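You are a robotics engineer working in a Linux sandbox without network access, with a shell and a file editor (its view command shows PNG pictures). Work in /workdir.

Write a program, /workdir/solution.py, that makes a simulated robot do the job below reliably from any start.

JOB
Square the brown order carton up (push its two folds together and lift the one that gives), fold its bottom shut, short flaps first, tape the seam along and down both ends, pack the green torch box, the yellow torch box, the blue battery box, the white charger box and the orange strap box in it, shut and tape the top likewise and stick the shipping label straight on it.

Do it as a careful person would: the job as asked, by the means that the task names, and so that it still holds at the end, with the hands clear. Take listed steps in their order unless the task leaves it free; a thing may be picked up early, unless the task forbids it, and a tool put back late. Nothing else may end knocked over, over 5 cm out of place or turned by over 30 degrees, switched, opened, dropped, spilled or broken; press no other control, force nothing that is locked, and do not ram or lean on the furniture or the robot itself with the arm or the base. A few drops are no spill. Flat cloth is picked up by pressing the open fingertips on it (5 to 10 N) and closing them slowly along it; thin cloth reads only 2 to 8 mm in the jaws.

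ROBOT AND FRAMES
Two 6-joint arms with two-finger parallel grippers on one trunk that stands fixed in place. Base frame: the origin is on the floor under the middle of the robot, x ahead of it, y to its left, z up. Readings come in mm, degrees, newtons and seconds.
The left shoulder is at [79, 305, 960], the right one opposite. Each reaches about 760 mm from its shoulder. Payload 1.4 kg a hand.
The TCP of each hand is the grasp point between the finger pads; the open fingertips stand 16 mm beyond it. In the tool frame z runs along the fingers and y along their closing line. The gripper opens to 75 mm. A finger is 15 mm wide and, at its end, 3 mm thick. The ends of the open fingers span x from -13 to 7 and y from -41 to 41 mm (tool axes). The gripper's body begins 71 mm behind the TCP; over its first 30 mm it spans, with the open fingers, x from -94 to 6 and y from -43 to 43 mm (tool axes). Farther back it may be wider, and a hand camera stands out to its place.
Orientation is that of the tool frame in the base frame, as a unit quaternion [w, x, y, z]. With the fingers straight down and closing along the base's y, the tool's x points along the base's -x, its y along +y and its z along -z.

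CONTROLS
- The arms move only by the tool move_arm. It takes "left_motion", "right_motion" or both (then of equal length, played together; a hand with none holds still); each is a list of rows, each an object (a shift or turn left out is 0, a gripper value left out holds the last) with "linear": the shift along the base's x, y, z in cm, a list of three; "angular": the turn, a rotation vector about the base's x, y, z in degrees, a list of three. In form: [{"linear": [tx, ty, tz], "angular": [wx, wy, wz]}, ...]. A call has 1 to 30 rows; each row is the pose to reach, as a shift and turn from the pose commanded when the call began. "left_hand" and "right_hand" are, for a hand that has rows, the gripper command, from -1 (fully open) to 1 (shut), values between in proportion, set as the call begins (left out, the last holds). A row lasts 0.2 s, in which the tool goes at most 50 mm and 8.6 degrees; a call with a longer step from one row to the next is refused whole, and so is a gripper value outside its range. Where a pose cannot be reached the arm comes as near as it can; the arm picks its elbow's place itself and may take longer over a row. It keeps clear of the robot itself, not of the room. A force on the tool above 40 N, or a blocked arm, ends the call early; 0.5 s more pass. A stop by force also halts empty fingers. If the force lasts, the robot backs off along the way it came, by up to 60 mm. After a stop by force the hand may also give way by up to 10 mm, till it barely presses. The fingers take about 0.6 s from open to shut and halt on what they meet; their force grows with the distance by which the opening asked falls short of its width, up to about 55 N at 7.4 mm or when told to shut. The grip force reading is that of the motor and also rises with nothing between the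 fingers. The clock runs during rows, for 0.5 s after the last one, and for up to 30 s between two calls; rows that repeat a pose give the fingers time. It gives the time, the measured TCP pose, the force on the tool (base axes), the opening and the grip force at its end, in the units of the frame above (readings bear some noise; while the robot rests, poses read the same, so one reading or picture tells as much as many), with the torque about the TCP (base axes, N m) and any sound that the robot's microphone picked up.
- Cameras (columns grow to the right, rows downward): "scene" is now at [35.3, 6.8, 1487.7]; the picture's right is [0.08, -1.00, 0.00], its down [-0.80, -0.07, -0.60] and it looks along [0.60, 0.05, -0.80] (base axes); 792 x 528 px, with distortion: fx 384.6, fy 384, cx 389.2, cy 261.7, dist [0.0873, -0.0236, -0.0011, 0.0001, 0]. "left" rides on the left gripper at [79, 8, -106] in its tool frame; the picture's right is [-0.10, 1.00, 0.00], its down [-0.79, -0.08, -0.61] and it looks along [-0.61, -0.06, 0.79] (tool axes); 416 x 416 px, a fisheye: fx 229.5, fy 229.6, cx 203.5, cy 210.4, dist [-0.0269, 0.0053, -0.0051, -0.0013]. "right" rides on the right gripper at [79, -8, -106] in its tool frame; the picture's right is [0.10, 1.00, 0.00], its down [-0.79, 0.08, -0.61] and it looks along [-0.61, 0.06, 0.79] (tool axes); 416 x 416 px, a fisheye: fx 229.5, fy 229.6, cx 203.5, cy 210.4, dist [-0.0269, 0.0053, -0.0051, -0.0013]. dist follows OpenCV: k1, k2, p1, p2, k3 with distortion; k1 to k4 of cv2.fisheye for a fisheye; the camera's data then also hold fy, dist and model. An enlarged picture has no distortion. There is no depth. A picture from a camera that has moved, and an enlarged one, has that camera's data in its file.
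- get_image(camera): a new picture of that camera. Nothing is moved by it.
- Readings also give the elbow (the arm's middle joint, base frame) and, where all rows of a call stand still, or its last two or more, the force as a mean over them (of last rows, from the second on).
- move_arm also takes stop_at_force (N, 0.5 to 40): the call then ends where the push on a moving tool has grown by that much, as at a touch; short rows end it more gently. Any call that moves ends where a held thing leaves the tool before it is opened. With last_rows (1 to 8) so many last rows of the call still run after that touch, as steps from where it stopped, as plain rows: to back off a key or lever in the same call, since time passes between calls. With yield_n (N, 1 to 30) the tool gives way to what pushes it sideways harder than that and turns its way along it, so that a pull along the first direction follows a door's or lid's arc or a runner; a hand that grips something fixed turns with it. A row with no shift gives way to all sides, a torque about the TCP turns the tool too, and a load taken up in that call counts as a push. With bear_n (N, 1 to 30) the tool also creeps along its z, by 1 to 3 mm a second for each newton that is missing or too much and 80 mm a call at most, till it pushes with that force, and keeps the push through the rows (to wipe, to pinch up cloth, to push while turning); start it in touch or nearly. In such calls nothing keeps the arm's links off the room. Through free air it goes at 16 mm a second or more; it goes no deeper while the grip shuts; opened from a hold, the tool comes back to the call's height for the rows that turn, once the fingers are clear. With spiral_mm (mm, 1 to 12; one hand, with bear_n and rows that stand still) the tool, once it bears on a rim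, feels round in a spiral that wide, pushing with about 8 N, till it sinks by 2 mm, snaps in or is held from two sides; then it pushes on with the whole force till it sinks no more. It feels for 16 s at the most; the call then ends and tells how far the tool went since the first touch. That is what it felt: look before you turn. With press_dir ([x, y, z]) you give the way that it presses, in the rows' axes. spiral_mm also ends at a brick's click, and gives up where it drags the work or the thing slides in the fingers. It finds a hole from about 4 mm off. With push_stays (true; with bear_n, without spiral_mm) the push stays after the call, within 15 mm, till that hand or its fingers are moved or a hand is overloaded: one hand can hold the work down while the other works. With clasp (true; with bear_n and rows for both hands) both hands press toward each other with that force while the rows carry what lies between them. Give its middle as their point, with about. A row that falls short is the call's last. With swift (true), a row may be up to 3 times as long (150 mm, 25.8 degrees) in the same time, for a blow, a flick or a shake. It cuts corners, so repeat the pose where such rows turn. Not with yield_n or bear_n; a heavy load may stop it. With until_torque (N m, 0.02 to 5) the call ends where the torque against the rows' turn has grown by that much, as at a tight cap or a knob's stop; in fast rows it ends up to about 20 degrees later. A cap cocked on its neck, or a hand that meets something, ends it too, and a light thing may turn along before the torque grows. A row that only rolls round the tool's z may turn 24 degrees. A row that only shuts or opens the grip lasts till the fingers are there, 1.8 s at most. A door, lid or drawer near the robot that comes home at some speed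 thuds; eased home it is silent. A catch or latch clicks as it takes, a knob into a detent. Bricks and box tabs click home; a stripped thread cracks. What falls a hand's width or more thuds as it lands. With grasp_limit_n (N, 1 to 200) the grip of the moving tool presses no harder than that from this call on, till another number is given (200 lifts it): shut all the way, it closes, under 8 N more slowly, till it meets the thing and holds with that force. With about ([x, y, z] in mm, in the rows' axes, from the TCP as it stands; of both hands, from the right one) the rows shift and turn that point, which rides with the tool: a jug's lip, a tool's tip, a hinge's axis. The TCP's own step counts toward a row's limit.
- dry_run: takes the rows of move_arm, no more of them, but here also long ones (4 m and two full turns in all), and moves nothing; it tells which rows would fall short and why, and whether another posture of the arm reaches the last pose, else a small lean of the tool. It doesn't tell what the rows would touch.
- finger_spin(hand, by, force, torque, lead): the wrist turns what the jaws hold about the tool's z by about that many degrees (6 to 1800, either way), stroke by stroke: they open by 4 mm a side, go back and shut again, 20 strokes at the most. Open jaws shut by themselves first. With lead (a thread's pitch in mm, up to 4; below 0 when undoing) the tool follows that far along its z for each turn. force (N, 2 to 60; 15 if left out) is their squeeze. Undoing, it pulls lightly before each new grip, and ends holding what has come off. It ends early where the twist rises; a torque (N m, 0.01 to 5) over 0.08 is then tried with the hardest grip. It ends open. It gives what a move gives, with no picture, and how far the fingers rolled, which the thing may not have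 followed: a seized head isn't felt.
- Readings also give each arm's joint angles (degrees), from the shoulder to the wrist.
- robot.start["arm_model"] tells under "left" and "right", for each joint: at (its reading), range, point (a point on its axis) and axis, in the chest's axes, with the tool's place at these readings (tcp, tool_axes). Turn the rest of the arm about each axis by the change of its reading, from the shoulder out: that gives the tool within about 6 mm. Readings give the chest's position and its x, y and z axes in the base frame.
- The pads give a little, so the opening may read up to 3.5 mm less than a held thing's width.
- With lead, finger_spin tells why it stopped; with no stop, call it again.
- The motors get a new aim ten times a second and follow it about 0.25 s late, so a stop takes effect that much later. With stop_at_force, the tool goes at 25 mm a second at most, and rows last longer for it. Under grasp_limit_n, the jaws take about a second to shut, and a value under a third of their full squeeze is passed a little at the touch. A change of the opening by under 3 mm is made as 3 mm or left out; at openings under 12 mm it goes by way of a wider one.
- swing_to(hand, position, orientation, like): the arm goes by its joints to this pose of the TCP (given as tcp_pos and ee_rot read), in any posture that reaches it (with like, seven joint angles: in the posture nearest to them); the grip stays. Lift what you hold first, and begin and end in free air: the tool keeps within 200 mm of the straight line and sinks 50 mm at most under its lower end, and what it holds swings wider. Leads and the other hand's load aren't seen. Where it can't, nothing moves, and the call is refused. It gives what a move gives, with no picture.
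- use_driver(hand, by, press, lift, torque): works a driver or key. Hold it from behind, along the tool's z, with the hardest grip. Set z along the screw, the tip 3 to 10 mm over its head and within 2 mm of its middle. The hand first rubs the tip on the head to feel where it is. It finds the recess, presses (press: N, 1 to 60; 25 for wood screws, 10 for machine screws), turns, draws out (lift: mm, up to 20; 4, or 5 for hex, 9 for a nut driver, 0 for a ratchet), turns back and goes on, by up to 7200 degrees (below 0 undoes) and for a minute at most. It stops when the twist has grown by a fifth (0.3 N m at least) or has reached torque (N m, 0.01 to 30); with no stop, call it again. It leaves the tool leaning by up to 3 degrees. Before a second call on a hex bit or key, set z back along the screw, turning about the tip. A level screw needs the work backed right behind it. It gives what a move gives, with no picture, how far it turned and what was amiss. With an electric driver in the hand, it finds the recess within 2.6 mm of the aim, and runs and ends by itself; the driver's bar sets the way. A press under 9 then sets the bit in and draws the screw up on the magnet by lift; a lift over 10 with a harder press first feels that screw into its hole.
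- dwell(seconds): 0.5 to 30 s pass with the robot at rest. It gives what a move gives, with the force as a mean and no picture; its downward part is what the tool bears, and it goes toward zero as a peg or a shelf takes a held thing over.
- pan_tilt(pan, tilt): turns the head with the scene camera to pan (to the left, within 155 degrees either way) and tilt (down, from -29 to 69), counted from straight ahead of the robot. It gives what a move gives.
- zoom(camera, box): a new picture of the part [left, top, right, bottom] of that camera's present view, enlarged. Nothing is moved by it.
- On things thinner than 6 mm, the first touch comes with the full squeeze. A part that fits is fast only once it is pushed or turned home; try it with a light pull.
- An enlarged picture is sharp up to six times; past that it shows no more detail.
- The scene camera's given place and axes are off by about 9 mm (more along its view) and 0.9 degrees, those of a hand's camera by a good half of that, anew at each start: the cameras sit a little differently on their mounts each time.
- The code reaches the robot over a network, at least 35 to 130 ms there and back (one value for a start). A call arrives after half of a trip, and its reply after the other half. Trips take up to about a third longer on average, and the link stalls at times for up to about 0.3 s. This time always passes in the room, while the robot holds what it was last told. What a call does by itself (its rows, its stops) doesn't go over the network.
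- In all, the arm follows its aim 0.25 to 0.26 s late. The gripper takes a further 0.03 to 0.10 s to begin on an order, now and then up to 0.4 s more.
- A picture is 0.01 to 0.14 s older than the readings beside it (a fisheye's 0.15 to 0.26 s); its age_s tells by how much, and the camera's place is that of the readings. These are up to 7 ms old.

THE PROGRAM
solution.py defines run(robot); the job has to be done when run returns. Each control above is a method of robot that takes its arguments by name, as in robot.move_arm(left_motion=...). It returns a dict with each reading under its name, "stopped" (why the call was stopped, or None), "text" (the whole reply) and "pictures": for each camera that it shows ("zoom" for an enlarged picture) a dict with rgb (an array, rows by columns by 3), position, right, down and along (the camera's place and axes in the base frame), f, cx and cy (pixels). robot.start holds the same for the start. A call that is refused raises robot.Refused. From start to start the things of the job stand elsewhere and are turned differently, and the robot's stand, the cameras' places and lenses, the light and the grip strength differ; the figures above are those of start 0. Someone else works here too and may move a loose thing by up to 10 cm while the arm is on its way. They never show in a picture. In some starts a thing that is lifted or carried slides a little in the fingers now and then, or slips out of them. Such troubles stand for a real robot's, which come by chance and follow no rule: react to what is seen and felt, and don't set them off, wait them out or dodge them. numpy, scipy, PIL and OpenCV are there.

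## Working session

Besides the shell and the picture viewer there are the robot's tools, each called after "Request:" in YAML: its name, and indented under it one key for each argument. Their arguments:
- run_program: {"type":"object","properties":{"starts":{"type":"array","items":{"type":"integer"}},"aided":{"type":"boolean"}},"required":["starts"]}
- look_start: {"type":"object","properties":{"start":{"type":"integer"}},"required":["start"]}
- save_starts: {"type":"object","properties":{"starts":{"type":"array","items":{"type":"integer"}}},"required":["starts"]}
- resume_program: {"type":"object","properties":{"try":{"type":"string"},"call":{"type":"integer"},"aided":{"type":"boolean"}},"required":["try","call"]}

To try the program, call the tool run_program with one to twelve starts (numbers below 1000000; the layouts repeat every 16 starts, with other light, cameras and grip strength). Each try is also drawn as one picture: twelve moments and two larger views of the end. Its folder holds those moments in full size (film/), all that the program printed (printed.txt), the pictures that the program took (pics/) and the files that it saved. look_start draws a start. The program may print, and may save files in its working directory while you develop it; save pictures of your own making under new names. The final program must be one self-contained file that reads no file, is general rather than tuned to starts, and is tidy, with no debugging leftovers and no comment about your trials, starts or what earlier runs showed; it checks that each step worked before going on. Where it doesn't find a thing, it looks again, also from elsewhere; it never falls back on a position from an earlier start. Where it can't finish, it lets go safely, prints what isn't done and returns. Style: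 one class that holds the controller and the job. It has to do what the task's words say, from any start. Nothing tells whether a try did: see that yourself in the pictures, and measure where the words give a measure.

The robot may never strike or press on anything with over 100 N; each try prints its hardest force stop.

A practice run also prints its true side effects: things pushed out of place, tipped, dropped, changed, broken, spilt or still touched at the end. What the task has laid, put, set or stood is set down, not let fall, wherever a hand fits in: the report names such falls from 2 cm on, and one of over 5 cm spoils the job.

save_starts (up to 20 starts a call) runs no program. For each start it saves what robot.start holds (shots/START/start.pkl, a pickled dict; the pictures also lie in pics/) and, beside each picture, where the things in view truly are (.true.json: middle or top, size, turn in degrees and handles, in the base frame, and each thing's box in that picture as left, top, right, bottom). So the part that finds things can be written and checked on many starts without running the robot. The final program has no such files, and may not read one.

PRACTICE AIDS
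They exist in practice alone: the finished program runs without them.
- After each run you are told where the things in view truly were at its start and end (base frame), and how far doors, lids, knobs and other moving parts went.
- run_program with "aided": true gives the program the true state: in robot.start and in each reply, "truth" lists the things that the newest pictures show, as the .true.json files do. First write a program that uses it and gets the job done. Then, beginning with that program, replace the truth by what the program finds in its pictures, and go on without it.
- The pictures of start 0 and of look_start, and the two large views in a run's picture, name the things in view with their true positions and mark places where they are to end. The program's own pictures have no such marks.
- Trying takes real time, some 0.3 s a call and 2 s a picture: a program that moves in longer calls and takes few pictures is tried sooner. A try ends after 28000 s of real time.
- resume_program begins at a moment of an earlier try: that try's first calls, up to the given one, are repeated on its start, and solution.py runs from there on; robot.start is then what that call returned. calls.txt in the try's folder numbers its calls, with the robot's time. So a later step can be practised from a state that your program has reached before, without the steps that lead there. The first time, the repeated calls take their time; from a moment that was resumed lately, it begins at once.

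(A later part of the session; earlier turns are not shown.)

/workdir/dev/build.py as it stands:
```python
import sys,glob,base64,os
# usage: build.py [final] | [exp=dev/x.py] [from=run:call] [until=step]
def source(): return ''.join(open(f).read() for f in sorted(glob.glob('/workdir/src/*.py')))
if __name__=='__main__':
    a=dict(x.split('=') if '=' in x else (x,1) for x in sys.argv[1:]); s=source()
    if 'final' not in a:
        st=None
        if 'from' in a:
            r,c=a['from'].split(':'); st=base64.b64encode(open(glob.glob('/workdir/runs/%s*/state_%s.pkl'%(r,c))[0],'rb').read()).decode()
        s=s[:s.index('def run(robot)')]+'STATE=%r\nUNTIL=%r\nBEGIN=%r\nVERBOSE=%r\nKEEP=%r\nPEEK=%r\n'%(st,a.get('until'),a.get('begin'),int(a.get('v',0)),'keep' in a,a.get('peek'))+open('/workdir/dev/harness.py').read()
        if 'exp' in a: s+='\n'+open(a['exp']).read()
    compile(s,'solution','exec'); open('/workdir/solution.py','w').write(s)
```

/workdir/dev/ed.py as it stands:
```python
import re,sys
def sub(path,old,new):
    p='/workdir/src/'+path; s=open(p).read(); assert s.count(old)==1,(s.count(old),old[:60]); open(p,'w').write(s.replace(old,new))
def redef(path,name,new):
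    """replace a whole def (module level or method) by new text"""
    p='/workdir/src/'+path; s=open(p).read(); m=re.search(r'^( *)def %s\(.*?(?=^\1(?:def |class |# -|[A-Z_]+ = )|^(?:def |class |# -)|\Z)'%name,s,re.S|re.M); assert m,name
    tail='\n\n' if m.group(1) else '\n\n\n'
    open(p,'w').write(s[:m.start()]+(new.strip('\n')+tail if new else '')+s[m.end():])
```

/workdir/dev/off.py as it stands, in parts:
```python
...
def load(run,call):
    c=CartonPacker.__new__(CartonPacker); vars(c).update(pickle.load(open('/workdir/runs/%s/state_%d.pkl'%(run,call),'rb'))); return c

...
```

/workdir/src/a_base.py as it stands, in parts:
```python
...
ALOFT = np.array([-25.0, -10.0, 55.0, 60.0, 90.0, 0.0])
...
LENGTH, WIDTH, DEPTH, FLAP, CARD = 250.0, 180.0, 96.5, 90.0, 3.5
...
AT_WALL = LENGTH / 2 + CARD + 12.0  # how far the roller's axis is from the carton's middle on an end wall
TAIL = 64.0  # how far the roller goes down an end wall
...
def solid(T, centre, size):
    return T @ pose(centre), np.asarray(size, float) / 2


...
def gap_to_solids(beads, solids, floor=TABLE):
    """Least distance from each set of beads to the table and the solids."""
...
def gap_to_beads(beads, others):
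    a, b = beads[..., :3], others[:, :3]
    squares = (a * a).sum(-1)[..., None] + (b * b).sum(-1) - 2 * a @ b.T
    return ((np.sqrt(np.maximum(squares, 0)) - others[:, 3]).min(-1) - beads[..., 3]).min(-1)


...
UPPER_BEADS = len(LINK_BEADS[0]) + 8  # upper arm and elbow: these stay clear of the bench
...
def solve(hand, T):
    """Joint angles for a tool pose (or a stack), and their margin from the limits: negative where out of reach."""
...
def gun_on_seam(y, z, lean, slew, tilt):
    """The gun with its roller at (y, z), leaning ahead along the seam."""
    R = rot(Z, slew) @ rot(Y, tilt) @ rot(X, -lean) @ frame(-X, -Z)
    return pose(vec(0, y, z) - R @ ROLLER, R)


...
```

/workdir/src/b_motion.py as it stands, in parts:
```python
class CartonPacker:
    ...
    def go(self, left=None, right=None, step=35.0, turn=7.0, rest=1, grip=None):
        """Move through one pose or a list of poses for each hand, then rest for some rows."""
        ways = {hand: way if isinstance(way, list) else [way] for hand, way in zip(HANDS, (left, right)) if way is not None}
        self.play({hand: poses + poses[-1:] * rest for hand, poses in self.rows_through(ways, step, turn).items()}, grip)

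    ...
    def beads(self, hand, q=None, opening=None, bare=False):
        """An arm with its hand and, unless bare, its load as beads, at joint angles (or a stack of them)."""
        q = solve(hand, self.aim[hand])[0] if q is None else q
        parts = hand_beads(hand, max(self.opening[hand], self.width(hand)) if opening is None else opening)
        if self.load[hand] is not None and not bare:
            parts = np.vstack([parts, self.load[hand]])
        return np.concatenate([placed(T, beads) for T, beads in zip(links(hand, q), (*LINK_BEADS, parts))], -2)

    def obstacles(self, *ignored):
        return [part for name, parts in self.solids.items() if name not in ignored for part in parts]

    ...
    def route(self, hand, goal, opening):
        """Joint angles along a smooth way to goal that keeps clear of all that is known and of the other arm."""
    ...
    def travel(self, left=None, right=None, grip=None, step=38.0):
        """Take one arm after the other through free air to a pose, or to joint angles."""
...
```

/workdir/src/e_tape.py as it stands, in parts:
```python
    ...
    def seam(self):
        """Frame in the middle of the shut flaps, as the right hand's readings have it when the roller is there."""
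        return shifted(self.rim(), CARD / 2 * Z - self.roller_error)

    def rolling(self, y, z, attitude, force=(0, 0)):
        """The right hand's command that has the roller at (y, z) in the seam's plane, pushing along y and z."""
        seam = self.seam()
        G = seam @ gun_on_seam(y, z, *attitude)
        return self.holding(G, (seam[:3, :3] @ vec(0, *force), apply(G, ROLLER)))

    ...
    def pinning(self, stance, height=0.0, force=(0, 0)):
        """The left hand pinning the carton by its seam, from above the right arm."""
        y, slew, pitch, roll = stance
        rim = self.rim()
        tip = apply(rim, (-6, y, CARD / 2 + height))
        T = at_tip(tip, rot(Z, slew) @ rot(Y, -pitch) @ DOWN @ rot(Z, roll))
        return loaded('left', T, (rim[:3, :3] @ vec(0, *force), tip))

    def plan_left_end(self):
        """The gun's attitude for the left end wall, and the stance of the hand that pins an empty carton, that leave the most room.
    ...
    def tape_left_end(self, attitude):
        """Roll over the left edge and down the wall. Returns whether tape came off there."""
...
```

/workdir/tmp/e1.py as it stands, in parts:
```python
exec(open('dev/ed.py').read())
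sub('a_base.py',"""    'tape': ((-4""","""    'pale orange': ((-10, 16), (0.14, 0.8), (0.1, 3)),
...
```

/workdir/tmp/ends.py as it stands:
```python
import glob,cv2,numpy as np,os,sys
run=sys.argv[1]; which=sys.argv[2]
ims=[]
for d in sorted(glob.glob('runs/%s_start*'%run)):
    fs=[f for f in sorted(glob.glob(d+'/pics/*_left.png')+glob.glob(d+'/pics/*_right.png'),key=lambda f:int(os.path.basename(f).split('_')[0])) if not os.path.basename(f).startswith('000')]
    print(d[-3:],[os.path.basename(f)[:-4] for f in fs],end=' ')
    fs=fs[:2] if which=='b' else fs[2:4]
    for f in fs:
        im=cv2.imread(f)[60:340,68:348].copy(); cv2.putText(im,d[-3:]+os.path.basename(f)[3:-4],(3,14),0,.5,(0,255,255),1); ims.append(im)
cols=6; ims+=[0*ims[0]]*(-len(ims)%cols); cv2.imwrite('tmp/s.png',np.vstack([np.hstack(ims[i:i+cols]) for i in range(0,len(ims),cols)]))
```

View /workdir/tmp/s.png

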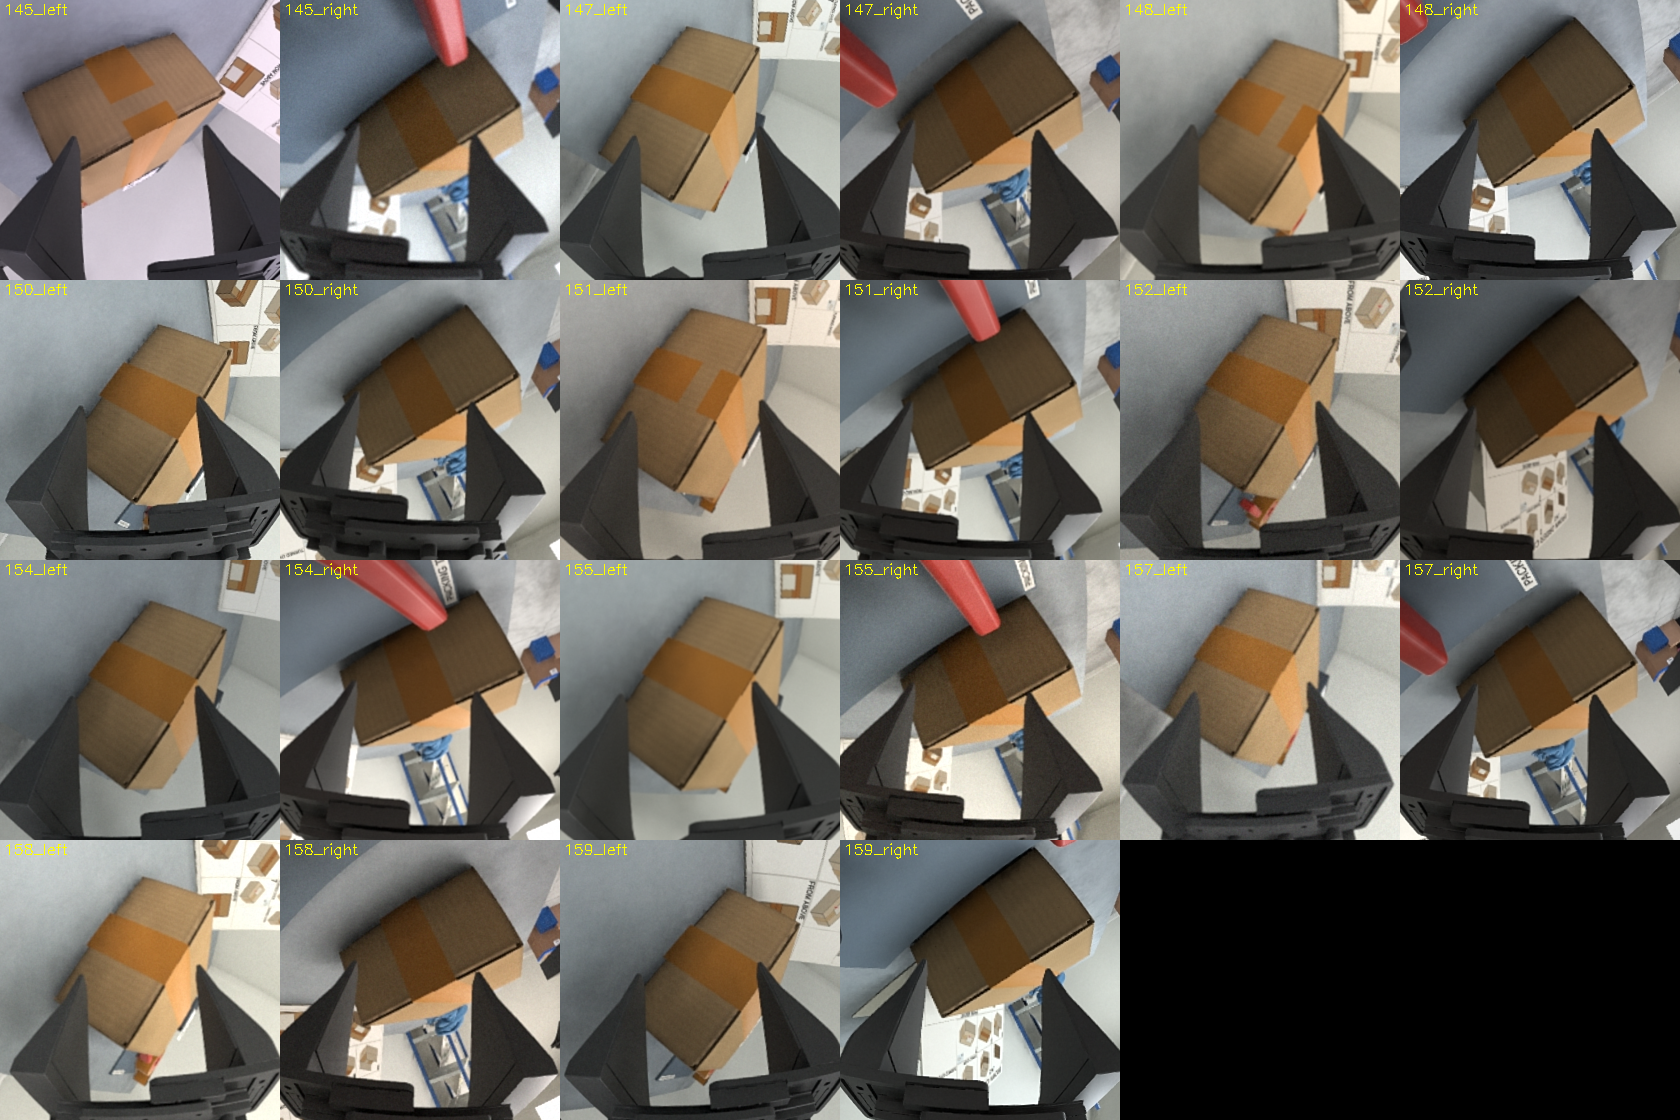

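```bash
cd /workdir && cat src/e_tape.py
```

```text
    # ------------------------------------------------------------ the tape gun

    def holding(self, G, *pushes):
        """The right hand's command that has the gun at G, bearing its weight and pushing as given."""
        return loaded('right', G @ self.gun_grip, (GUN_WEIGHT * Z, apply(G, GUN_CENTROID)), *pushes)

    def held_gun(self):
        return self.tool('right') @ inverse(self.gun_grip)

    def take_gun(self, slant=None):
        grip = handle_grip(slant)
        for _ in range(4):
            self.see_gun()
            G = self.poses['gun']
            self.travel(right=shifted(G @ grip, 85 * Z), grip={'right': 60})
            self.see_gun()
            if rows_between(G, self.poses['gun'], 9, 5) > 1:
                continue
            if self.descend('right', G @ grip, 40 * Z) < 9:
                self.grip('right', 0, rest=5)
                if 17 < self.width('right') < 29:
                    self.gun_grip, self.roller_error = inverse(G) @ self.tool('right'), np.zeros(3)
                    self.load['right'] = placed(inverse(self.gun_grip), GUN_BEADS)
                    del self.solids['gun']
                    self.go(right=self.holding(shifted(G, 70 * Z)), step=15)
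                    return
            self.grip('right', 60)
            self.go(right=shifted(G @ grip, 85 * Z))
            self.park('right')
        raise RuntimeError('the tape gun could not be taken')

    def lay_gun(self, G):
        self.travel(right=self.holding(shifted(G, 60 * Z)), step=28)
        self.go(right=[self.holding(shifted(G, 12 * Z)), shifted(G @ self.gun_grip, -2 * Z)], step=10, rest=3)
        self.load['right'] = None
        self.grip('right', 60)
        self.set_gun(G)
        self.go(right=shifted(self.aim['right'], 85 * Z))

    def ready_place(self):
        """Where the gun lies crosswise on its board, so that the hand can take it either way round."""
        def merit(G):
            raised = shifted(G, 70 * Z)
            holds = [handle_grip(slant) for slant in (None, HIGH_SLANT, LOW_SLANT)]
            grips = [shifted(G @ hold, height * Z) for hold in holds for height in (0, 85)]
            grips += [loaded('right', raised @ hold, (GUN_WEIGHT * Z, raised[:3, 3])) for hold in holds]
            q, margin = solve('right', np.array(grips))
            hand, gun = self.beads('right', q, 60)[:, UPPER_BEADS:], placed(G, GUN_BEADS)
            return min(margin.min(), *(gap_to_solids(beads, self.solids['feeder'], floor=0).min() for beads in (hand, gun)))

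        places = [self.poses['tools board'] @ level(x, y, yaw, GUN_HEIGHT - TABLE)
                  for y, yaw, x in itertools.product((-60, -45, -30, -75), (-90, -100, -80, -110, -70), (-85, -100, -70))]
        return max(places, key=lambda G: min(merit(G), 22))

    def lay_gun_ready(self):
        self.poses['gun ready'] = self.ready_place()
        self.take_gun()
        self.poses.setdefault('gun home', self.poses['gun'])
        self.lay_gun(self.poses['gun ready'])
        self.park('right')
        self.see_gun()

    def put_gun_back(self):
        for _ in range(3):
            self.take_gun()
            self.lay_gun(self.poses['gun home'])
            self.park('right')
            self.see_gun()
            if rows_between(self.poses['gun'], self.poses['gun home'], 25, 12) < 1:
                return
        raise RuntimeError('the tape gun is not back in its place')

    # ------------------------------------------------------------ taping

    def seam(self):
        """Frame in the middle of the shut flaps, as the right hand's readings have it when the roller is there."""
        return shifted(self.rim(), CARD / 2 * Z - self.roller_error)

    def rolling(self, y, z, attitude, force=(0, 0)):
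        """The right hand's command that has the roller at (y, z) in the seam's plane, pushing along y and z."""
        seam = self.seam()
        G = seam @ gun_on_seam(y, z, *attitude)
        return self.holding(G, (seam[:3, :3] @ vec(0, *force), apply(G, ROLLER)))

    def roll(self, *stages, step=8):
        """Take the gun through stages, each as rolling takes it. Returns where the roller got to, and whether tape came off the roll."""
        self.sounds = []
        self.go(right=[self.rolling(*stage) for stage in stages], step=step, turn=4, rest=2)
        return apply(inverse(self.seam()) @ self.held_gun(), ROLLER), 'rip' in self.sounds

    def gauge_roller(self):
        """The roller rests on the flaps, which tells how far its height is from the readings."""
        self.roller_error[2] = self.rim()[2, 3] + CARD / 2 + 12 - apply(self.held_gun(), ROLLER)[2]

    def feel_top(self, attitude):
        """Lower the roller on the flaps until it no longer follows."""
        self.travel(right=self.rolling(-85, 75, attitude), step=28)
        last = np.inf
        for height in range(61, -38, -14):
            (_, _, z), _ = self.roll((-85, height, attitude), step=14)
            if last - z < 7:
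                break
            last = z
        self.gauge_roller()
        self.roll((-85, 42, attitude), (-AT_WALL - 50, 42, attitude), (-AT_WALL - 50, 30, attitude), step=25)

    def sight_gun(self):
        """Look where the roller truly is, given its height, and whether the gun has turned in the jaws."""
        def seen_at(*error):
            return pose(roller + error[:3], from_rotvec(error[3:]) @ G[:3, :3]) @ pose(-ROLLER)

        def model(*error):
            return gun_layers(seen_at(*error), from_behind=G[1, 0] < -0.6)

        def turned(angle):
            error = (tcp - roller) - rot(G[:3, 1], angle) @ (tcp - roller)
            return vec(*error[:2], self.roller_error[2], *(angle * G[:3, 1]))

        G, tcp = self.held_gun(), self.tool('right')[:3, 3]
        roller = apply(G, ROLLER)
        view = self.close_up(apply(G, (10, -15, 0)), 170, bare=True)
        tape, red, dark = (likeness(view, colour) for colour in ('tape', 'red', 'dark'))
        both = np.maximum(tape, red)
        scores = [score * (120 / view['f']) ** 2 for score in (both.clip(-1, 0), both.clip(0), (red.clip(0) - tape.clip(0)) / 2, dark)]
        error = max((fitted(view, scores, model, turned(angle), (8, 8, 0.01, 1.5, 1.5, 1.5)) for angle in (0, -9, 9)),
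                    key=lambda error: covered(view, scores, model(*error)) - 0.02 * error[3:] @ error[3:])
        if agreement(view, [both], model(*error)) < 0.3:
            raise RuntimeError('the tape gun is not where the hand should hold it')
        if abs(error[3:] @ G[:3, 1]) > 5:
            self.gun_grip[:3, :3] = rot(Y, -error[3:] @ G[:3, 1]) @ self.gun_grip[:3, :3]
        self.roller_error = roller + error[:3] - apply(self.held_gun(), ROLLER)

    def see_seam(self):
        """The shut carton's place, set right by its seam: the tape on it or, as a raised flap's edge only seems farther, a near dark line."""
        def merit(change):
            shift, turn = change
            columns = np.round(shift - xs[0] - ys * np.radians(turn)).astype(int)
            return score[np.arange(len(ys)), columns].sum() - 0.002 * shift ** 2 - 0.05 * turn ** 2

        view, xs, ys = self.see_carton(), np.arange(-60, 61), np.arange(-115, 116, 5)
        light, tape, seen = (self.top_values(view, image, xs, ys) for image in (view['tones'][2], likeness(view, 'tape'), view['unhidden']))
        line = (cv2.blur(light, (11, 1)) - light).clip(0, 0.1) * seen * (tape < 0) * (xs < 6)
        score = cv2.blur(tape.clip(0), (49, 1)) + 2 * line
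        shift, turn = max(itertools.product(range(-18, 19), np.arange(-5, 5.1, 0.5)), key=merit)
        self.set_carton(self.place + vec(*shift * self.rim()[:2, 0], turn))

    def pinning(self, stance, height=0.0, force=(0, 0)):
        """The left hand pinning the carton by its seam, from above the right arm."""
        y, slew, pitch, roll = stance
        rim = self.rim()
        tip = apply(rim, (-6, y, CARD / 2 + height))
        T = at_tip(tip, rot(Z, slew) @ rot(Y, -pitch) @ DOWN @ rot(Z, roll))
        return loaded('left', T, (rim[:3, :3] @ vec(0, *force), tip))

    def plan_left_end(self):
        """The gun's attitude for the left end wall, and the stance of the hand that pins an empty carton, that leave the most room.

        A gun that is slewed much lays no tape. The robot keeps the commanded poses apart,
        so there has to be room between those as well as between the true ones.
        """
        seam, obstacles = self.seam(), self.obstacles('carton')
        carton = [solid(seam, (0, 0, -100), (WIDTH, LENGTH, 200))]
        stages = ((110, 12, (0, -6)), (128, 12, (1, -3.5)), (147, 0, (0.5, -1.5)),
                  (AT_WALL, -16, (-7, 0)), (AT_WALL, -TAIL, (-7, -1.5)), (AT_WALL + 3, -TAIL + 8, (0, 0)))
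        usual, spread = vec(58, 8, -2, -14, -18, 45, -10), vec(2.5, 3.2, 2.5, 10, 10, 3, 12)

        def lacks(change):
            attitude, stance = np.split(usual + spread * change, [3])
            true = [seam @ gun_on_seam(y, z, *attitude) @ self.gun_grip for y, z, _ in stages]
            q, margins = solve('right', np.array([true, [self.rolling(y, z, attitude, force) for y, z, force in stages]]))
            right, commanded = self.beads('right', q, bare=True)
            rooms = [3 * margins.min(0), 2 * gap_to_solids(right[:, UPPER_BEADS:], obstacles), 2 * gap_to_solids(right[:, UPPER_BEADS:], carton)]
            if not self.packed:
                left = self.beads('left', solve('left', np.array([self.pinning(stance), self.pinning(stance, 0, (3, -9))]))[0], 0)
                rooms += [gap_to_beads(commanded, left[1]) - 14, gap_to_beads(right, left[0]) - 8]
            return np.concatenate([((28 - np.ravel(rooms)).clip(0) ** 2) / 25, 1.5 * change])

        change = least_squares(lacks, np.full(7, 0.1), bounds=(-2, 2), diff_step=0.3, max_nfev=15).x
        return np.split(usual + spread * change, [3])

    def tape_right_end(self):
        """Press the tape's end on the right wall and roll up over the edge.

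        The arm sags so far under the gun that it would count as blocked if a move ended in a hard push, so each one eases off.
        """
        upright, low = ((-10, 0, tilt + (0 if self.lower == OPEN else 4)) for tilt in (0, 5))
        self.feel_top(upright)
        for aside in (0, 0, 10, -10):
            self.roll((-AT_WALL - 50, -50, low), step=25)
            self.see_seam()
            self.sight_gun()
            self.roller_error[0] += aside
            (_, y, _), _ = self.roll(*((-AT_WALL, -TAIL, low, (force, 0)) for force in (0, 5, 1.2)))
            self.roller_error[1] -= np.clip(y + AT_WALL - 3, -12, 15)
            if self.roll(*[(-AT_WALL, -TAIL, low, (6.5, 0))] * 3, (-AT_WALL, -23, upright, (6, 0)),
                         *((-AT_WALL, -8, upright, (force, 0)) for force in (4.5, 4.5, 1.2)))[1]:
                break
            self.roll((-AT_WALL, -8, upright), (-AT_WALL - 40, -8, upright), step=20)
        else:
            raise RuntimeError('the tape does not stick')
        for lift in (0, 1, 2, 3):
            (_, y, z), _ = self.roll((-AT_WALL, -8, upright, (4.5, 0)), (-AT_WALL, 2, upright, (3, lift)), (-138, 8, upright, (2.3, lift)),
                                     (-132, 12, upright, (1.8, lift - 0.7)))
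            if y > -124 and z > 5:
                self.roll((-122, 12, upright, (1.5, -3)), (-108, 12, (-8, 0, 0), (1.5, -5)), (-90, 12, (-5, 0, 0), (1.5, -6)))
                return
        raise RuntimeError('the roller does not come over the edge')

    def tape_along(self, start, end):
        """Roll from one stage on the seam to another, and once more if no tape comes off."""
        for _ in range(3):
            self.gauge_roller()
            self.sight_gun()
            if self.roll((*start, (0, -6)), (*end, (1, -6.5)))[1]:
                return
            self.roll(end, (end[0], 45, end[2]), (start[0] - 15, 45, start[2]), (start[0] - 15, *start[1:]), (start[0] - 15, *start[1:], (0, -6)), step=14)
        raise RuntimeError('the tape does not stick')

    def tape_left_end(self, attitude):
        """Roll over the left edge and down the wall. Returns whether tape came off there."""
        for further in (0, 6, 12):
            (_, _, z), _ = self.roll(*((y + further, z, attitude, force) for y, z, force in (
                (128, 12, (1, -3.5)), (136, 10, (1, -2.5)), (141, 0, (0.5, -1.5)), (141, -10, (-0.5, -0.5)))))
            if z < -2:
                break
        else:
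            raise RuntimeError('the roller does not come over the edge')
        for force in (7, 8.5, 10):
            self.roll((AT_WALL, -16, attitude, (-force, 0)))
            _, stuck = self.roll((AT_WALL, -TAIL, attitude, (-force, -1.5)))
            self.roll((AT_WALL + 3, -TAIL + 8, attitude))
            if stuck:
                return True
            self.roll((AT_WALL + 3, -16, attitude))
        return False

    def hold_flaps(self):
        """Have the left hand press both long flaps flat, and the right one out of the way."""
        if not self.holding_flaps:
            self.see_carton()
            self.slide_carton(self.work_place() + 20 * X, slack=25)
        self.park('right')
        if not self.holding_flaps:
            self.reach_for(lambda: {'left': shifted(self.on_near_flap(self.rim(), 90), 50 * Z)}, self.see_carton, grip={'left': ASTRIDE_SEAM})
            self.go(left=self.on_near_flap(self.rim(), 90), step=12, rest=0)
        self.go(left=self.on_near_flap(self.rim(), 90, 8, beyond=8), step=12, rest=2)
        self.holding_flaps = True

    def tape_shows(self):
        """Whether tape is seen on the seam from end to end."""
        view = self.close_up(self.rim()[:3, 3], 170)
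        return (self.top_values(view, likeness(view, 'tape'), np.linspace(-6, 6, 5), np.arange(-116, 117, 2)).mean(1) > 0).all()

    def tape_seam(self):
        """Up the right end, along the seam and down the left end. The left hand holds the flaps until the tape does."""
        self.hold_flaps()
        self.take_gun(HIGH_SLANT if self.lower == OPEN else LOW_SLANT)
        self.tape_right_end()
        self.tape_along((-85, 12, (-5, 0, 0)), (22, 12, (0, 0, 0)))

        T = self.tool('left')
        self.holding_flaps = False
        self.go(left=[T, shifted(T, (0, 10, 25)), shifted(T, (0, 60, 55))], step=14, grip={'left': ASTRIDE_SEAM + 6})
        self.travel(left=ALOFT, grip={'left': 0})
        attitude, _ = self.plan_left_end()
        self.roll((50, 12, attitude, (0, -5.5)))
        self.see_seam()
        self.tape_along((55, 12, attitude), (110, 12, attitude))
        self.see_seam()
        attitude, stance = self.plan_left_end()
        self.roll((110, 12, attitude, (0, -6)))
        if not self.packed:
            self.travel(left=self.pinning(stance, 30))
            self.go(left=[self.pinning(stance, 0, force) for force in ((0, 0), (0, -8), (3, -9))], step=8, rest=2)
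        stuck = self.tape_left_end(attitude)
        if not self.packed:
            self.go(left=[self.pinning(stance), self.pinning(stance, 30)], step=12, grip={'left': 6})
            self.travel(left=ALOFT)
        self.roll((AT_WALL + 12, -20, attitude), (AT_WALL + 12, 30, attitude), (100, 55, 0.6 * attitude), (0, 40, 0.1 * attitude), step=20)
        self.lay_gun(self.poses['gun ready'])
        self.park()
        self.see_seam()
        if not (stuck and self.tape_shows()):
            raise RuntimeError('the tape has a gap')
```

```bash
cd /workdir && python3 tmp/ends.py 160 b >/dev/null; cp tmp/s.png tmp/s2.png; ls tmp/*card* dev/*card* 2>/dev/null; python3 - <<'EOF'
import cv2
im=cv2.imread('/workdir/start0/pics/000_scene.png'); print(im.shape)
EOF
```

```text
dev/cards.json
tmp/cards.py
(528, 792, 3)
```

View /workdir/tmp/s2.png

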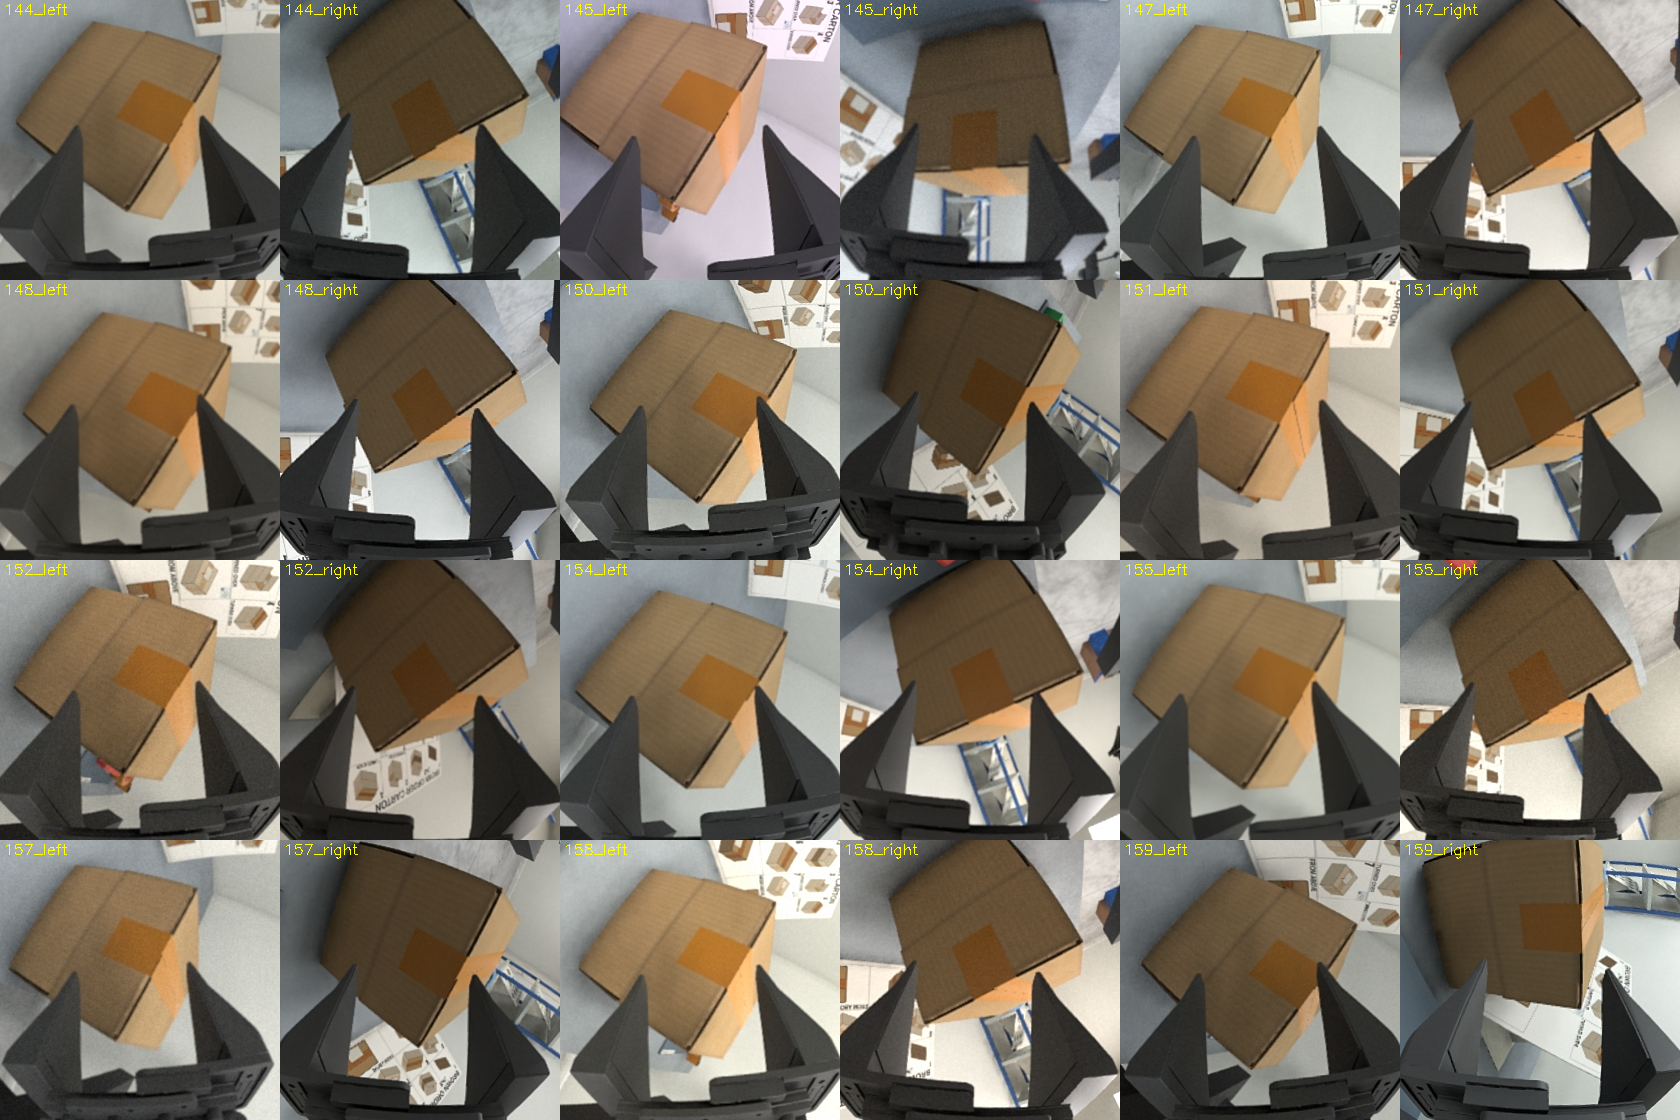

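```bash
cd /workdir && grep -n "^TAIL\|^AT_WALL\|^ROLLER\|SLANT =\|SLANT," src/a_base.py; grep -n "def gun_on_seam" -A8 src/a_base.py; for s in 145 148 151 147 150 158; do echo "== $s"; awk '/STEP 14/{f=1} f' runs/160_start$s/log.txt | grep 'tape_left_end' | cut -c1-230 | sed 's/roll:[0-9]*<//; s/<tape_seam:[0-9]*//'; done
```

```text
59:ROLLER = np.array([141.5, -50.5, 0.0])
60:AT_WALL = LENGTH / 2 + CARD + 12.0  # how far the roller's axis is from the carton's middle on an end wall
61:TAIL = 64.0  # how far the roller goes down an end wall
62:HIGH_SLANT, LOW_SLANT = 14.0, 7.0  # grips for the carton standing on its flaps, and on its bottom
333:def gun_on_seam(y, z, lean, slew, tilt):
334-    """The gun with its roller at (y, z), leaning ahead along the seam."""
335-    R = rot(Z, slew) @ rot(Y, tilt) @ rot(X, -lean) @ frame(-X, -Z)
336-    return pose(vec(0, y, z) - R @ ROLLER, R)
337-
338-
339-def handle_grip(slant=None):
340-    """The tool's pose in the gun's frame: the plain grip, or the reversed one for taping with the fingers at a slant."""
341-    return pose((-52, -17, -6), rot(Y, -15) @ DOWN if slant is None else rot(Y, slant) @ frame(-Z, X))
== 145
== 148
== 151
== 147
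== 150
== 158
```

```bash
cd /workdir && for s in 145 148 151 147 150 158; do echo "== $s"; grep 'tape_left_end' runs/160_start$s/log.txt | tail -n 5| cut -c1-250 | sed 's/roll:[0-9]*<//; s/<tape_seam:[0-9]*//'; done; grep -c STEP runs/160_start145/log.txt
```

```text
== 145
== 148
== 151
== 147
== 150
== 158
18
```

```bash
cd /workdir && n=$(grep -n 'STEP 15' runs/160_start145/log.txt | head -1 | cut -d: -f1); sed -n "$((n-34)),$((n-10))p" runs/160_start145/log.txt | cut -c1-260
```

```text
#513 roll:1607<_roll:2280 r p [381.  255.  997.6] lag [-1.8  4.2 -6.4] F [-0.5 -2.4  1.6] w 21.9 q [ 74  60  67 -47 144 -64]
#513 ROLL (110, 12) (1, -6.5) -> [  0.9 116.   13.1] ['rip', 'rip']
#514 zoom close_up:886<locate:939 (([526.0, 6.0, 790.0], -86.0, 90), 'kbf 90 ktf 90.3 kw 89.4 ftf 90.2 lbf 89.7 ltf 90 lw 90.6')
#514 see_carton [433.2  -2.1   4.2] 90.0 ('err', array([-1.5, -1.7,  0. ]), 0.2, 0)
#515 roll:1607<_roll:2280 r p [387.1 255.9 995.5] lag [ 1.7 -1.1 -3.7] F [-1.1 -1.9  1.1] w 21.9 q [ 74  62  64 -44 145 -64]
#515 ROLL (110, 12) (0, -6) -> [  0.  113.   12.6] []
#516 roll:1607<_roll:2280 r p [388.  284.9 970.8] lag [ 0.1 -0.9 30.3] F [-0.6 -0.6 -4.6] w 21.9 q [ 75  73  45 -37 146 -64]
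#516 ROLL (141, -10) (-0.5, -0.5) -> [  0.6 141.  -11.5] []
#517 ! roll:1607<_roll:2280 ['heard: rip']
#517 roll:1607<_roll:2280 r p [396.9 263.7 957. ] lag [  9.5 -12.9  19. ] F [-0.7  4.6 -3.8] w 21.9 q [ 74  74  46 -36 151 -68]
#517 ROLL (140.5, -16) (-7, 0) -> [ -8.2 103.4  -7.9] ['rip']
#518 ! roll:1607<_roll:2280 ['heard: snap, rip']
#518 roll:1607<_roll:2280 r p [395.1 263.4 905.6] lag [ 11.3 -13.2  10.6] F [ 1.4  9.8 -6. ] w 21.9 q [ 74  80  46 -41 151 -67]
#518 ROLL (140.5, -64.0) (-7, -1.5) -> [ -9.5 104.8 -61.3] ['snap', 'rip']
#519 roll:1607<_roll:2280 r p [387.4 288.  928.6] lag [-0.7  2.7 31.3] F [-0.6 -0.7 -3.5] w 21.9 q [ 75  80  42 -42 146 -64]
#519 ROLL (143.5, -56.0) () -> [  1.4 144.5 -53.9] []
#520 ! roll:1607<_roll:2280 ['heard: snap']
#520 roll:1607<_roll:2280 r p [ 430.3   -8.3 1083.4] lag [-1.3 -0.3 31.4] F [ 0.8  1.7 -4.8] w 21.9 q [ 55   8 127 -57 139 -14]
#520 ROLL (0, 40) () -> [ 2.6  3.5 41.8] ['snap']
#521 travel:841<lay_gun:1552 r p [ 381.7 -313.5  834.5] lag [ 8.5 -6.6  6.9] F [-0.6  0.  -3.9] w 21.9 q [  2  18 117  43  83 -84]
#522 lay_gun:1553<tape_seam:1799 r p [ 381.2 -311.6  773.2] lag [ 0.5 -1.4 -2.9] F [-1.6  0.1  1.1] w 21.9 q [  2  27 121  30  83 -83]
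#523 grip:748<lay_gun:1555 r p [ 381.4 -311.5  773.1] lag [ 0.3 -1.4 -2.8] F [-1.  -0.1  1. ] w 59.9 q [  2  27 121  30  83 -83]
#524 lay_gun:1557<tape_seam:1799 r p [ 380.9 -311.2  851.2] lag [ 0.9 -1.7  4.1] F [ 0.   0.  -0.8] w 59.9 q [  2  17 114  48  83 -83]
#525 travel:841<park:853 l p [ 120.7  567.1 1047.9] lag [-4.9 -0.3  0.9] F [0.2 1.  0.8] w 0.0 q [-74   0  88  79  90 -20]
#526 travel:841<park:853 r p [ 118.  -567.1 1045.5] lag [-2.1  0.1  3.4] F [ 0.4 -0.5  0.2] w 59.9 q [-75   0  88  80  90 -20]
```

```bash
cd /workdir && for s in 145 148 151 147 150 152 154 155 157 158 159; do echo "== $s"; n=$(grep -n 'STEP 15' runs/160_start$s/log.txt | head -1 | cut -d: -f1); head -n $n runs/160_start$s/log.txt | grep 'ROLL\|see_carton \[' | tail -n 8 | tail -n 7 | grep -v 'ROLL (0, 40' | cut -c1-110 | sed 's/ROLL//'; done; echo BOTTOM;  for s in 145 148 151; do n=$(grep -n 'STEP 6' runs/160_start$s/log.txt | head -1 | cut -d: -f1); head -n $n runs/160_start$s/log.txt | grep 'ROLL' | tail -n 5 | cut -c1-110 | sed 's/ROLL//'; done
```

```text
== 145
#515  (110, 12) (0, -6) -> [  0.  113.   12.6] []
#516  (141, -10) (-0.5, -0.5) -> [  0.6 141.  -11.5] []
#517  (140.5, -16) (-7, 0) -> [ -8.2 103.4  -7.9] ['rip']
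#518  (140.5, -64.0) (-7, -1.5) -> [ -9.5 104.8 -61.3] ['snap', 'rip']
#519  (143.5, -56.0) () -> [  1.4 144.5 -53.9] []
#527 see_carton [435.8 -34.1   7.7] 90.0 ('err', array([ 1.4, -0.4,  0. ]), -0.3, 0)
== 148
#545  (110, 12) (0, -6) -> [  1.6 116.7  13.6] []
#546  (141, -10) (-0.5, -0.5) -> [  0.1 139.1  -8.1] []
#547  (140.5, -16) (-7, 0) -> [ -6.7 101.2 -10.2] ['rip']
#548  (140.5, -64.0) (-7, -1.5) -> [ -7.9 101.7 -65.6] ['snap', 'rip']
#549  (143.5, -56.0) () -> [  1.1 141.9 -53.4] []
#557 see_carton [454.9 -26.1   2.3] 90.0 ('err', array([ 0.3, -2.9,  0. ]), 0.3, 0)
== 151
#523  (143.5, -56.0) () -> [  1.7 143.3 -55.2] []
#524  (143.5, -16) () -> [  1.1 142.3 -18.3] []
#525  (140.5, -16) (-10, 0) -> [-13.2  78.1  -6.6] []
#526  (140.5, -64.0) (-10, -1.5) -> [-12.4  78.5 -61.3] ['snap', 'rip']
#527  (143.5, -56.0) () -> [  1.5 143.5 -53.1] []
#535 see_carton [449.7 -50.5   5.2] 90.0 ('err', array([ 2.9, -1.5,  0. ]), 0.2, 0)
== 147
#473  (110, 12) (0, -6) -> [  1.1 113.2  13.5] []
#474  (141, -10) (-0.5, -0.5) -> [ -0.3 142.   -7.8] []
#475  (140.5, -16) (-7, 0) -> [ -6.  103.2  -8.8] []
#476  (140.5, -64.0) (-7, -1.5) -> [ -7.8 104.8 -64.5] ['rip', 'snap', 'rip']
#477  (143.5, -56.0) () -> [  0.4 145.3 -53. ] []
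#485 see_carton [447.5 -30.    4.8] 90.0 ('err', array([ 0.7, -0.1,  0. ]), -0.2, 0)
== 150
#561  (143.5, -56.0) () -> [  2.  144.7 -54.6] []
#562  (143.5, -16) () -> [  2.3 145.6 -20.8] []
#563  (140.5, -16) (-8.5, 0) -> [-8.6 92.8 -7. ] []
#564  (140.5, -64.0) (-8.5, -1.5) -> [ -8.8  93.8 -62.7] ['rip', 'snap', 'rip']
#565  (143.5, -56.0) () -> [  1.5 143.9 -56. ] []
#574 see_carton [469.5 -47.6   8.6] 90.0 ('err', array([ 2.1, -0.9,  0. ]), 0.6, 0)
== 152
#511  (110, 12) (0, -6) -> [ -1.9 113.4  14. ] []
#512  (141, -10) (-0.5, -0.5) -> [ -0.2 139.   -7.2] []
#513  (140.5, -16) (-7, 0) -> [ -7.2 105.8  -7.9] ['rip']
#514  (140.5, -64.0) (-7, -1.5) -> [ -8.5 107.  -63.4] ['rip', 'snap', 'rip']
#515  (143.5, -56.0) () -> [  1.7 143.  -55.7] []
#523 see_carton [450.9 -23.4   4.4] 90.0 ('err', array([ 2.2, -2.1,  0. ]), 0.4, 0)
== 154
#522  (110, 12) (0, -6) -> [ -0.2 112.2  12.2] []
#523  (141, -10) (-0.5, -0.5) -> [ -0.6 141.6  -7.6] []
#524  (140.5, -16) (-7, 0) -> [ -3.  124.6 -10.8] ['rip']
#525  (140.5, -64.0) (-7, -1.5) -> [ -4.9 125.6 -66.2] ['rip', 'snap', 'rip']
#526  (143.5, -56.0) () -> [  0.6 144.6 -55.5] []
#534 see_carton [459.3  21.3   6.8] 90.0 ('err', array([ 3.3, -6.1,  0. ]), 0.8, 0)
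== 155
#498  (143.5, -56.0) () -> [  0.1 142.6 -52.4] []
#499  (143.5, -16) () -> [  0.3 142.2 -17.9] []
#500  (140.5, -16) (-8.5, 0) -> [ -6.8 100.5 -13.9] ['rip']
#501  (140.5, -64.0) (-8.5, -1.5) -> [ -8.6 100.7 -66.6] ['rip', 'snap', 'rip']
#502  (143.5, -56.0) () -> [ -1.4 143.4 -55.2] []
#510 see_carton [453.1 -25.6   2.3] 90.0 ('err', array([0.4, 2.2, 0. ]), -0.7, 0)
== 157
#515  (110, 12) (0, -6) -> [ -1.7 112.2   8. ] []
#516  (141, -10) (-0.5, -0.5) -> [  2.3 144.7 -10.5] []
#517  (140.5, -16) (-7, 0) -> [ -4.8 106.   -7.7] ['rip']
#518  (140.5, -64.0) (-7, -1.5) -> [ -6.  106.8 -60.5] ['rip']
#519  (143.5, -56.0) () -> [  2.  145.2 -57.5] []
#527 see_carton [439.7 -33.6   6.7] 90.0 ('err', array([1.5, 0.6, 0. ]), -0.3, 0)
== 158
#477  (143.5, -56.0) () -> [  1.5 143.2 -54.6] []
#478  (143.5, -16) () -> [  1.1 142.9 -18.4] []
#479  (140.5, -16) (-8.5, 0) -> [-14.   86.   -3.7] []
#480  (140.5, -64.0) (-8.5, -1.5) -> [-14.1  86.3 -58.6] ['rip']
#481  (143.5, -56.0) () -> [ -0.8 141.5 -57.8] []
#489 see_carton [450.  -50.9   9.8] 90.0 ('err', array([0.1, 1. , 0. ]), -0.2, 0)
== 159
#534  (110, 12) (0, -6) -> [ -3.7 110.9  12.4] []
#535  (141, -10) (-0.5, -0.5) -> [ -0.2 141.4 -10.9] []
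#536  (140.5, -16) (-7, 0) -> [ -4.2 103.7 -10.9] ['rip']
#537  (140.5, -64.0) (-7, -1.5) -> [ -6.8 104.3 -66.5] ['rip', 'snap', 'rip']
#538  (143.5, -56.0) () -> [  0.7 142.8 -56.4] []
#547 see_carton [452.2 -28.9   2. ] 90.0 ('err', array([ 2.7, -2.7,  0. ]), 0.0, 0)
BOTTOM
#215  (141, -10) (-0.5, -0.5) -> [ -0.7 141.8  -9.5] []
#216  (140.5, -16) (-7, 0) -> [ -1.6 135.7 -12.9] ['rip']
#217  (140.5, -64.0) (-7, -1.5) -> [ -2.5 136.9 -62.8] ['rip']
#218  (143.5, -56.0) () -> [ -0.8 143.2 -55.3] []
#221  (0, 40) () -> [ 1.5  4.  43.2] ['snap']
#195  (141, -10) (-0.5, -0.5) -> [ -0.1 141.6  -9.4] []
#196  (140.5, -16) (-7, 0) -> [  0.2 136.1 -12.8] ['rip']
#197  (140.5, -64.0) (-7, -1.5) -> [ -1.7 136.7 -64.2] ['rip']
#198  (143.5, -56.0) () -> [  0.2 143.  -56.9] []
#201  (0, 40) () -> [ 2.4 -0.3 42.2] ['snap']
#209  (141, -10) (-0.5, -0.5) -> [ -0.8 139.8  -6.8] []
#210  (140.5, -16) (-7, 0) -> [ -1.3 134.  -12.1] ['rip']
#211  (140.5, -64.0) (-7, -1.5) -> [ -2.2 134.6 -66.5] ['rip']
#212  (143.5, -56.0) () -> [  0.2 142.9 -54.7] []
#215  (0, 40) () -> [ 3.   0.5 43.4] ['snap']
```

```bash
cd /workdir && cat > tmp/e2.py <<'EOF'
exec(open('dev/ed.py').read())
sub('e_tape.py',"""            rooms = [3 * margins.min(0), 2 * gap_to_solids(right[:, UPPER_BEADS:], obstacles), 2 * gap_to_solids(right[:, UPPER_BEADS:], carton)]
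            if not self.packed:
                left = self.beads('left', solve('left', np.array([self.pinning(stance), self.pinning(stance, 0, (3, -9))]))[0], 0)
                rooms += [gap_to_beads(commanded, left[1]) - 14, gap_to_beads(right, left[0]) - 8]
""","""            left = self.beads('left', solve('left', np.array([self.pinning(stance), self.pinning(stance, 0, (3, -9))]))[0], 0)
            rooms = [3 * margins.min(0), 2 * gap_to_solids(right[:, UPPER_BEADS:], obstacles), 2 * gap_to_solids(right[:, UPPER_BEADS:], carton),
                     gap_to_beads(commanded, left[1]) - 14, gap_to_beads(right, left[0]) - 8]
""")
sub('e_tape.py',"the hand that pins an empty carton,","the hand that pins the carton,")
sub('e_tape.py',"""        if not self.packed:
            self.travel(left=self.pinning(stance, 30))
            self.go(left=[self.pinning(stance, 0, force) for force in ((0, 0), (0, -8), (3, -9))], step=8, rest=2)
        stuck = self.tape_left_end(attitude)
        if not self.packed:
            self.go(left=[self.pinning(stance), self.pinning(stance, 30)], step=12, grip={'left': 6})
            self.travel(left=ALOFT)
""","""        self.travel(left=self.pinning(stance, 30))
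        self.go(left=[self.pinning(stance, 0, force) for force in ((0, 0), (0, -8), (3, -9))], step=8, rest=2)
        stuck = self.tape_left_end(attitude)
        self.go(left=[self.pinning(stance), self.pinning(stance, 30)], step=12, grip={'left': 6})
        self.travel(left=ALOFT)
""")
EOF
cp -r src bak/src_161pre; python3 tmp/e2.py
cat > tmp/pl.py <<'EOF'
exec(open('dev/off.py').read())
import subprocess
for s in (145,147,148,150,151,152,154,155,157,158,159):
    L=open('runs/160_start%d/log.txt'%s).read()
    calls=[int(m) for m in re.findall(r'#(\d+) ROLL \(110, 12\) \(0, -6\)',L)]
    for call in (calls[0],calls[-1]) if s<148 else calls[-1:]:
        c=load('160_start%d'%s,call); at,st=c.plan_left_end(); seam=c.seam()
        stages = ((110, 12, (0, -6)), (128, 12, (1, -3.5)), (147, 0, (0.5, -1.5)),(AT_WALL, -16, (-7, 0)), (AT_WALL, -TAIL, (-7, -1.5)), (AT_WALL + 3, -TAIL + 8, (0, 0)))
        true = [seam @ gun_on_seam(y, z, *at) @ c.gun_grip for y, z, _ in stages]
        q, margins = solve('right', np.array([true, [c.rolling(y, z, at, force) for y, z, force in stages]]))
        right, commanded = c.beads('right', q, bare=True)
        ql,ml=solve('left', np.array([c.pinning(st), c.pinning(st, 0, (3, -9)),c.pinning(st,30)])); left = c.beads('left', ql, 0)
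        carton = [solid(seam, (0, 0, -100), (WIDTH, LENGTH, 200))]
        c.aim=dict(c.aim); 
        try: c.route('left',ql[2],0); ok='route ok'
        except RuntimeError as e: ok=str(e)
        print(s,len(c.packed),at.round(0),st.round(0),'marg',margins.min().round(0),ml.min().round(0),'obst',gap_to_solids(right[:,UPPER_BEADS:],c.obstacles('carton')).min().round(0),'carton',gap_to_solids(right[:,UPPER_BEADS:],carton).min().round(0),'cmd',gap_to_beads(commanded,left[1]).min().round(0),'true',gap_to_beads(right,left[0]).min().round(0),ok)
EOF
python3 tmp/pl.py
```

```text
145 0 [63.  4. -2.] [  4. -12.  48. -18.] marg 6.0 64.0 obst 65.0 carton 40.0 cmd 28.0 true 39.0 route ok
145 5 [57.  7.  0.] [ -2. -17.  44. -11.] marg 5.0 58.0 obst 16.0 carton 42.0 cmd 22.0 true 33.0 route ok
147 0 [60. 10. -6.] [ -7. -18.  45. -12.] marg 7.0 60.0 obst 57.0 carton 26.0 cmd 34.0 true 44.0 route ok
147 5 [56. 11. -2.] [  1. -18.  44. -10.] marg 5.0 58.0 obst 15.0 carton 34.0 cmd 26.0 true 37.0 route ok
148 5 [55. 12. -4.] [-18. -21.  43. -11.] marg 6.0 64.0 obst 21.0 carton 31.0 cmd 30.0 true 40.0 route ok
150 5 [59.  9. -2.] [ -0. -12.  46. -11.] marg 7.0 64.0 obst 14.0 carton 41.0 cmd 31.0 true 40.0 route ok
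151 5 [56. 11. -4.] [-16. -23.  43. -12.] marg 7.0 62.0 obst 14.0 carton 33.0 cmd 34.0 true 42.0 route ok
152 5 [59. 10. -1.] [ -1. -14.  44. -11.] marg 5.0 61.0 obst 20.0 carton 39.0 cmd 26.0 true 37.0 route ok
154 5 [53. 14. -1.] [  1. -13.  46.   2.] marg 4.0 56.0 obst 10.0 carton 27.0 cmd 27.0 true 41.0 route ok
155 5 [55. 13. -6.] [-17. -22.  42.  -6.] marg 8.0 64.0 obst 17.0 carton 30.0 cmd 36.0 true 44.0 route ok
157 5 [55.  8.  2.] [  3. -14.  48. -23.] marg 2.0 53.0 obst 28.0 carton 40.0 cmd 11.0 true 22.0 route ok
158 5 [56. 10. -3.] [  2. -19.  45. -14.] marg 5.0 58.0 obst 20.0 carton 54.0 cmd 25.0 true 36.0 route ok
159 5 [55. 12. -2.] [ -3. -19.  45. -12.] marg 6.0 58.0 obst 13.0 carton 29.0 cmd 30.0 true 38.0 route ok
```

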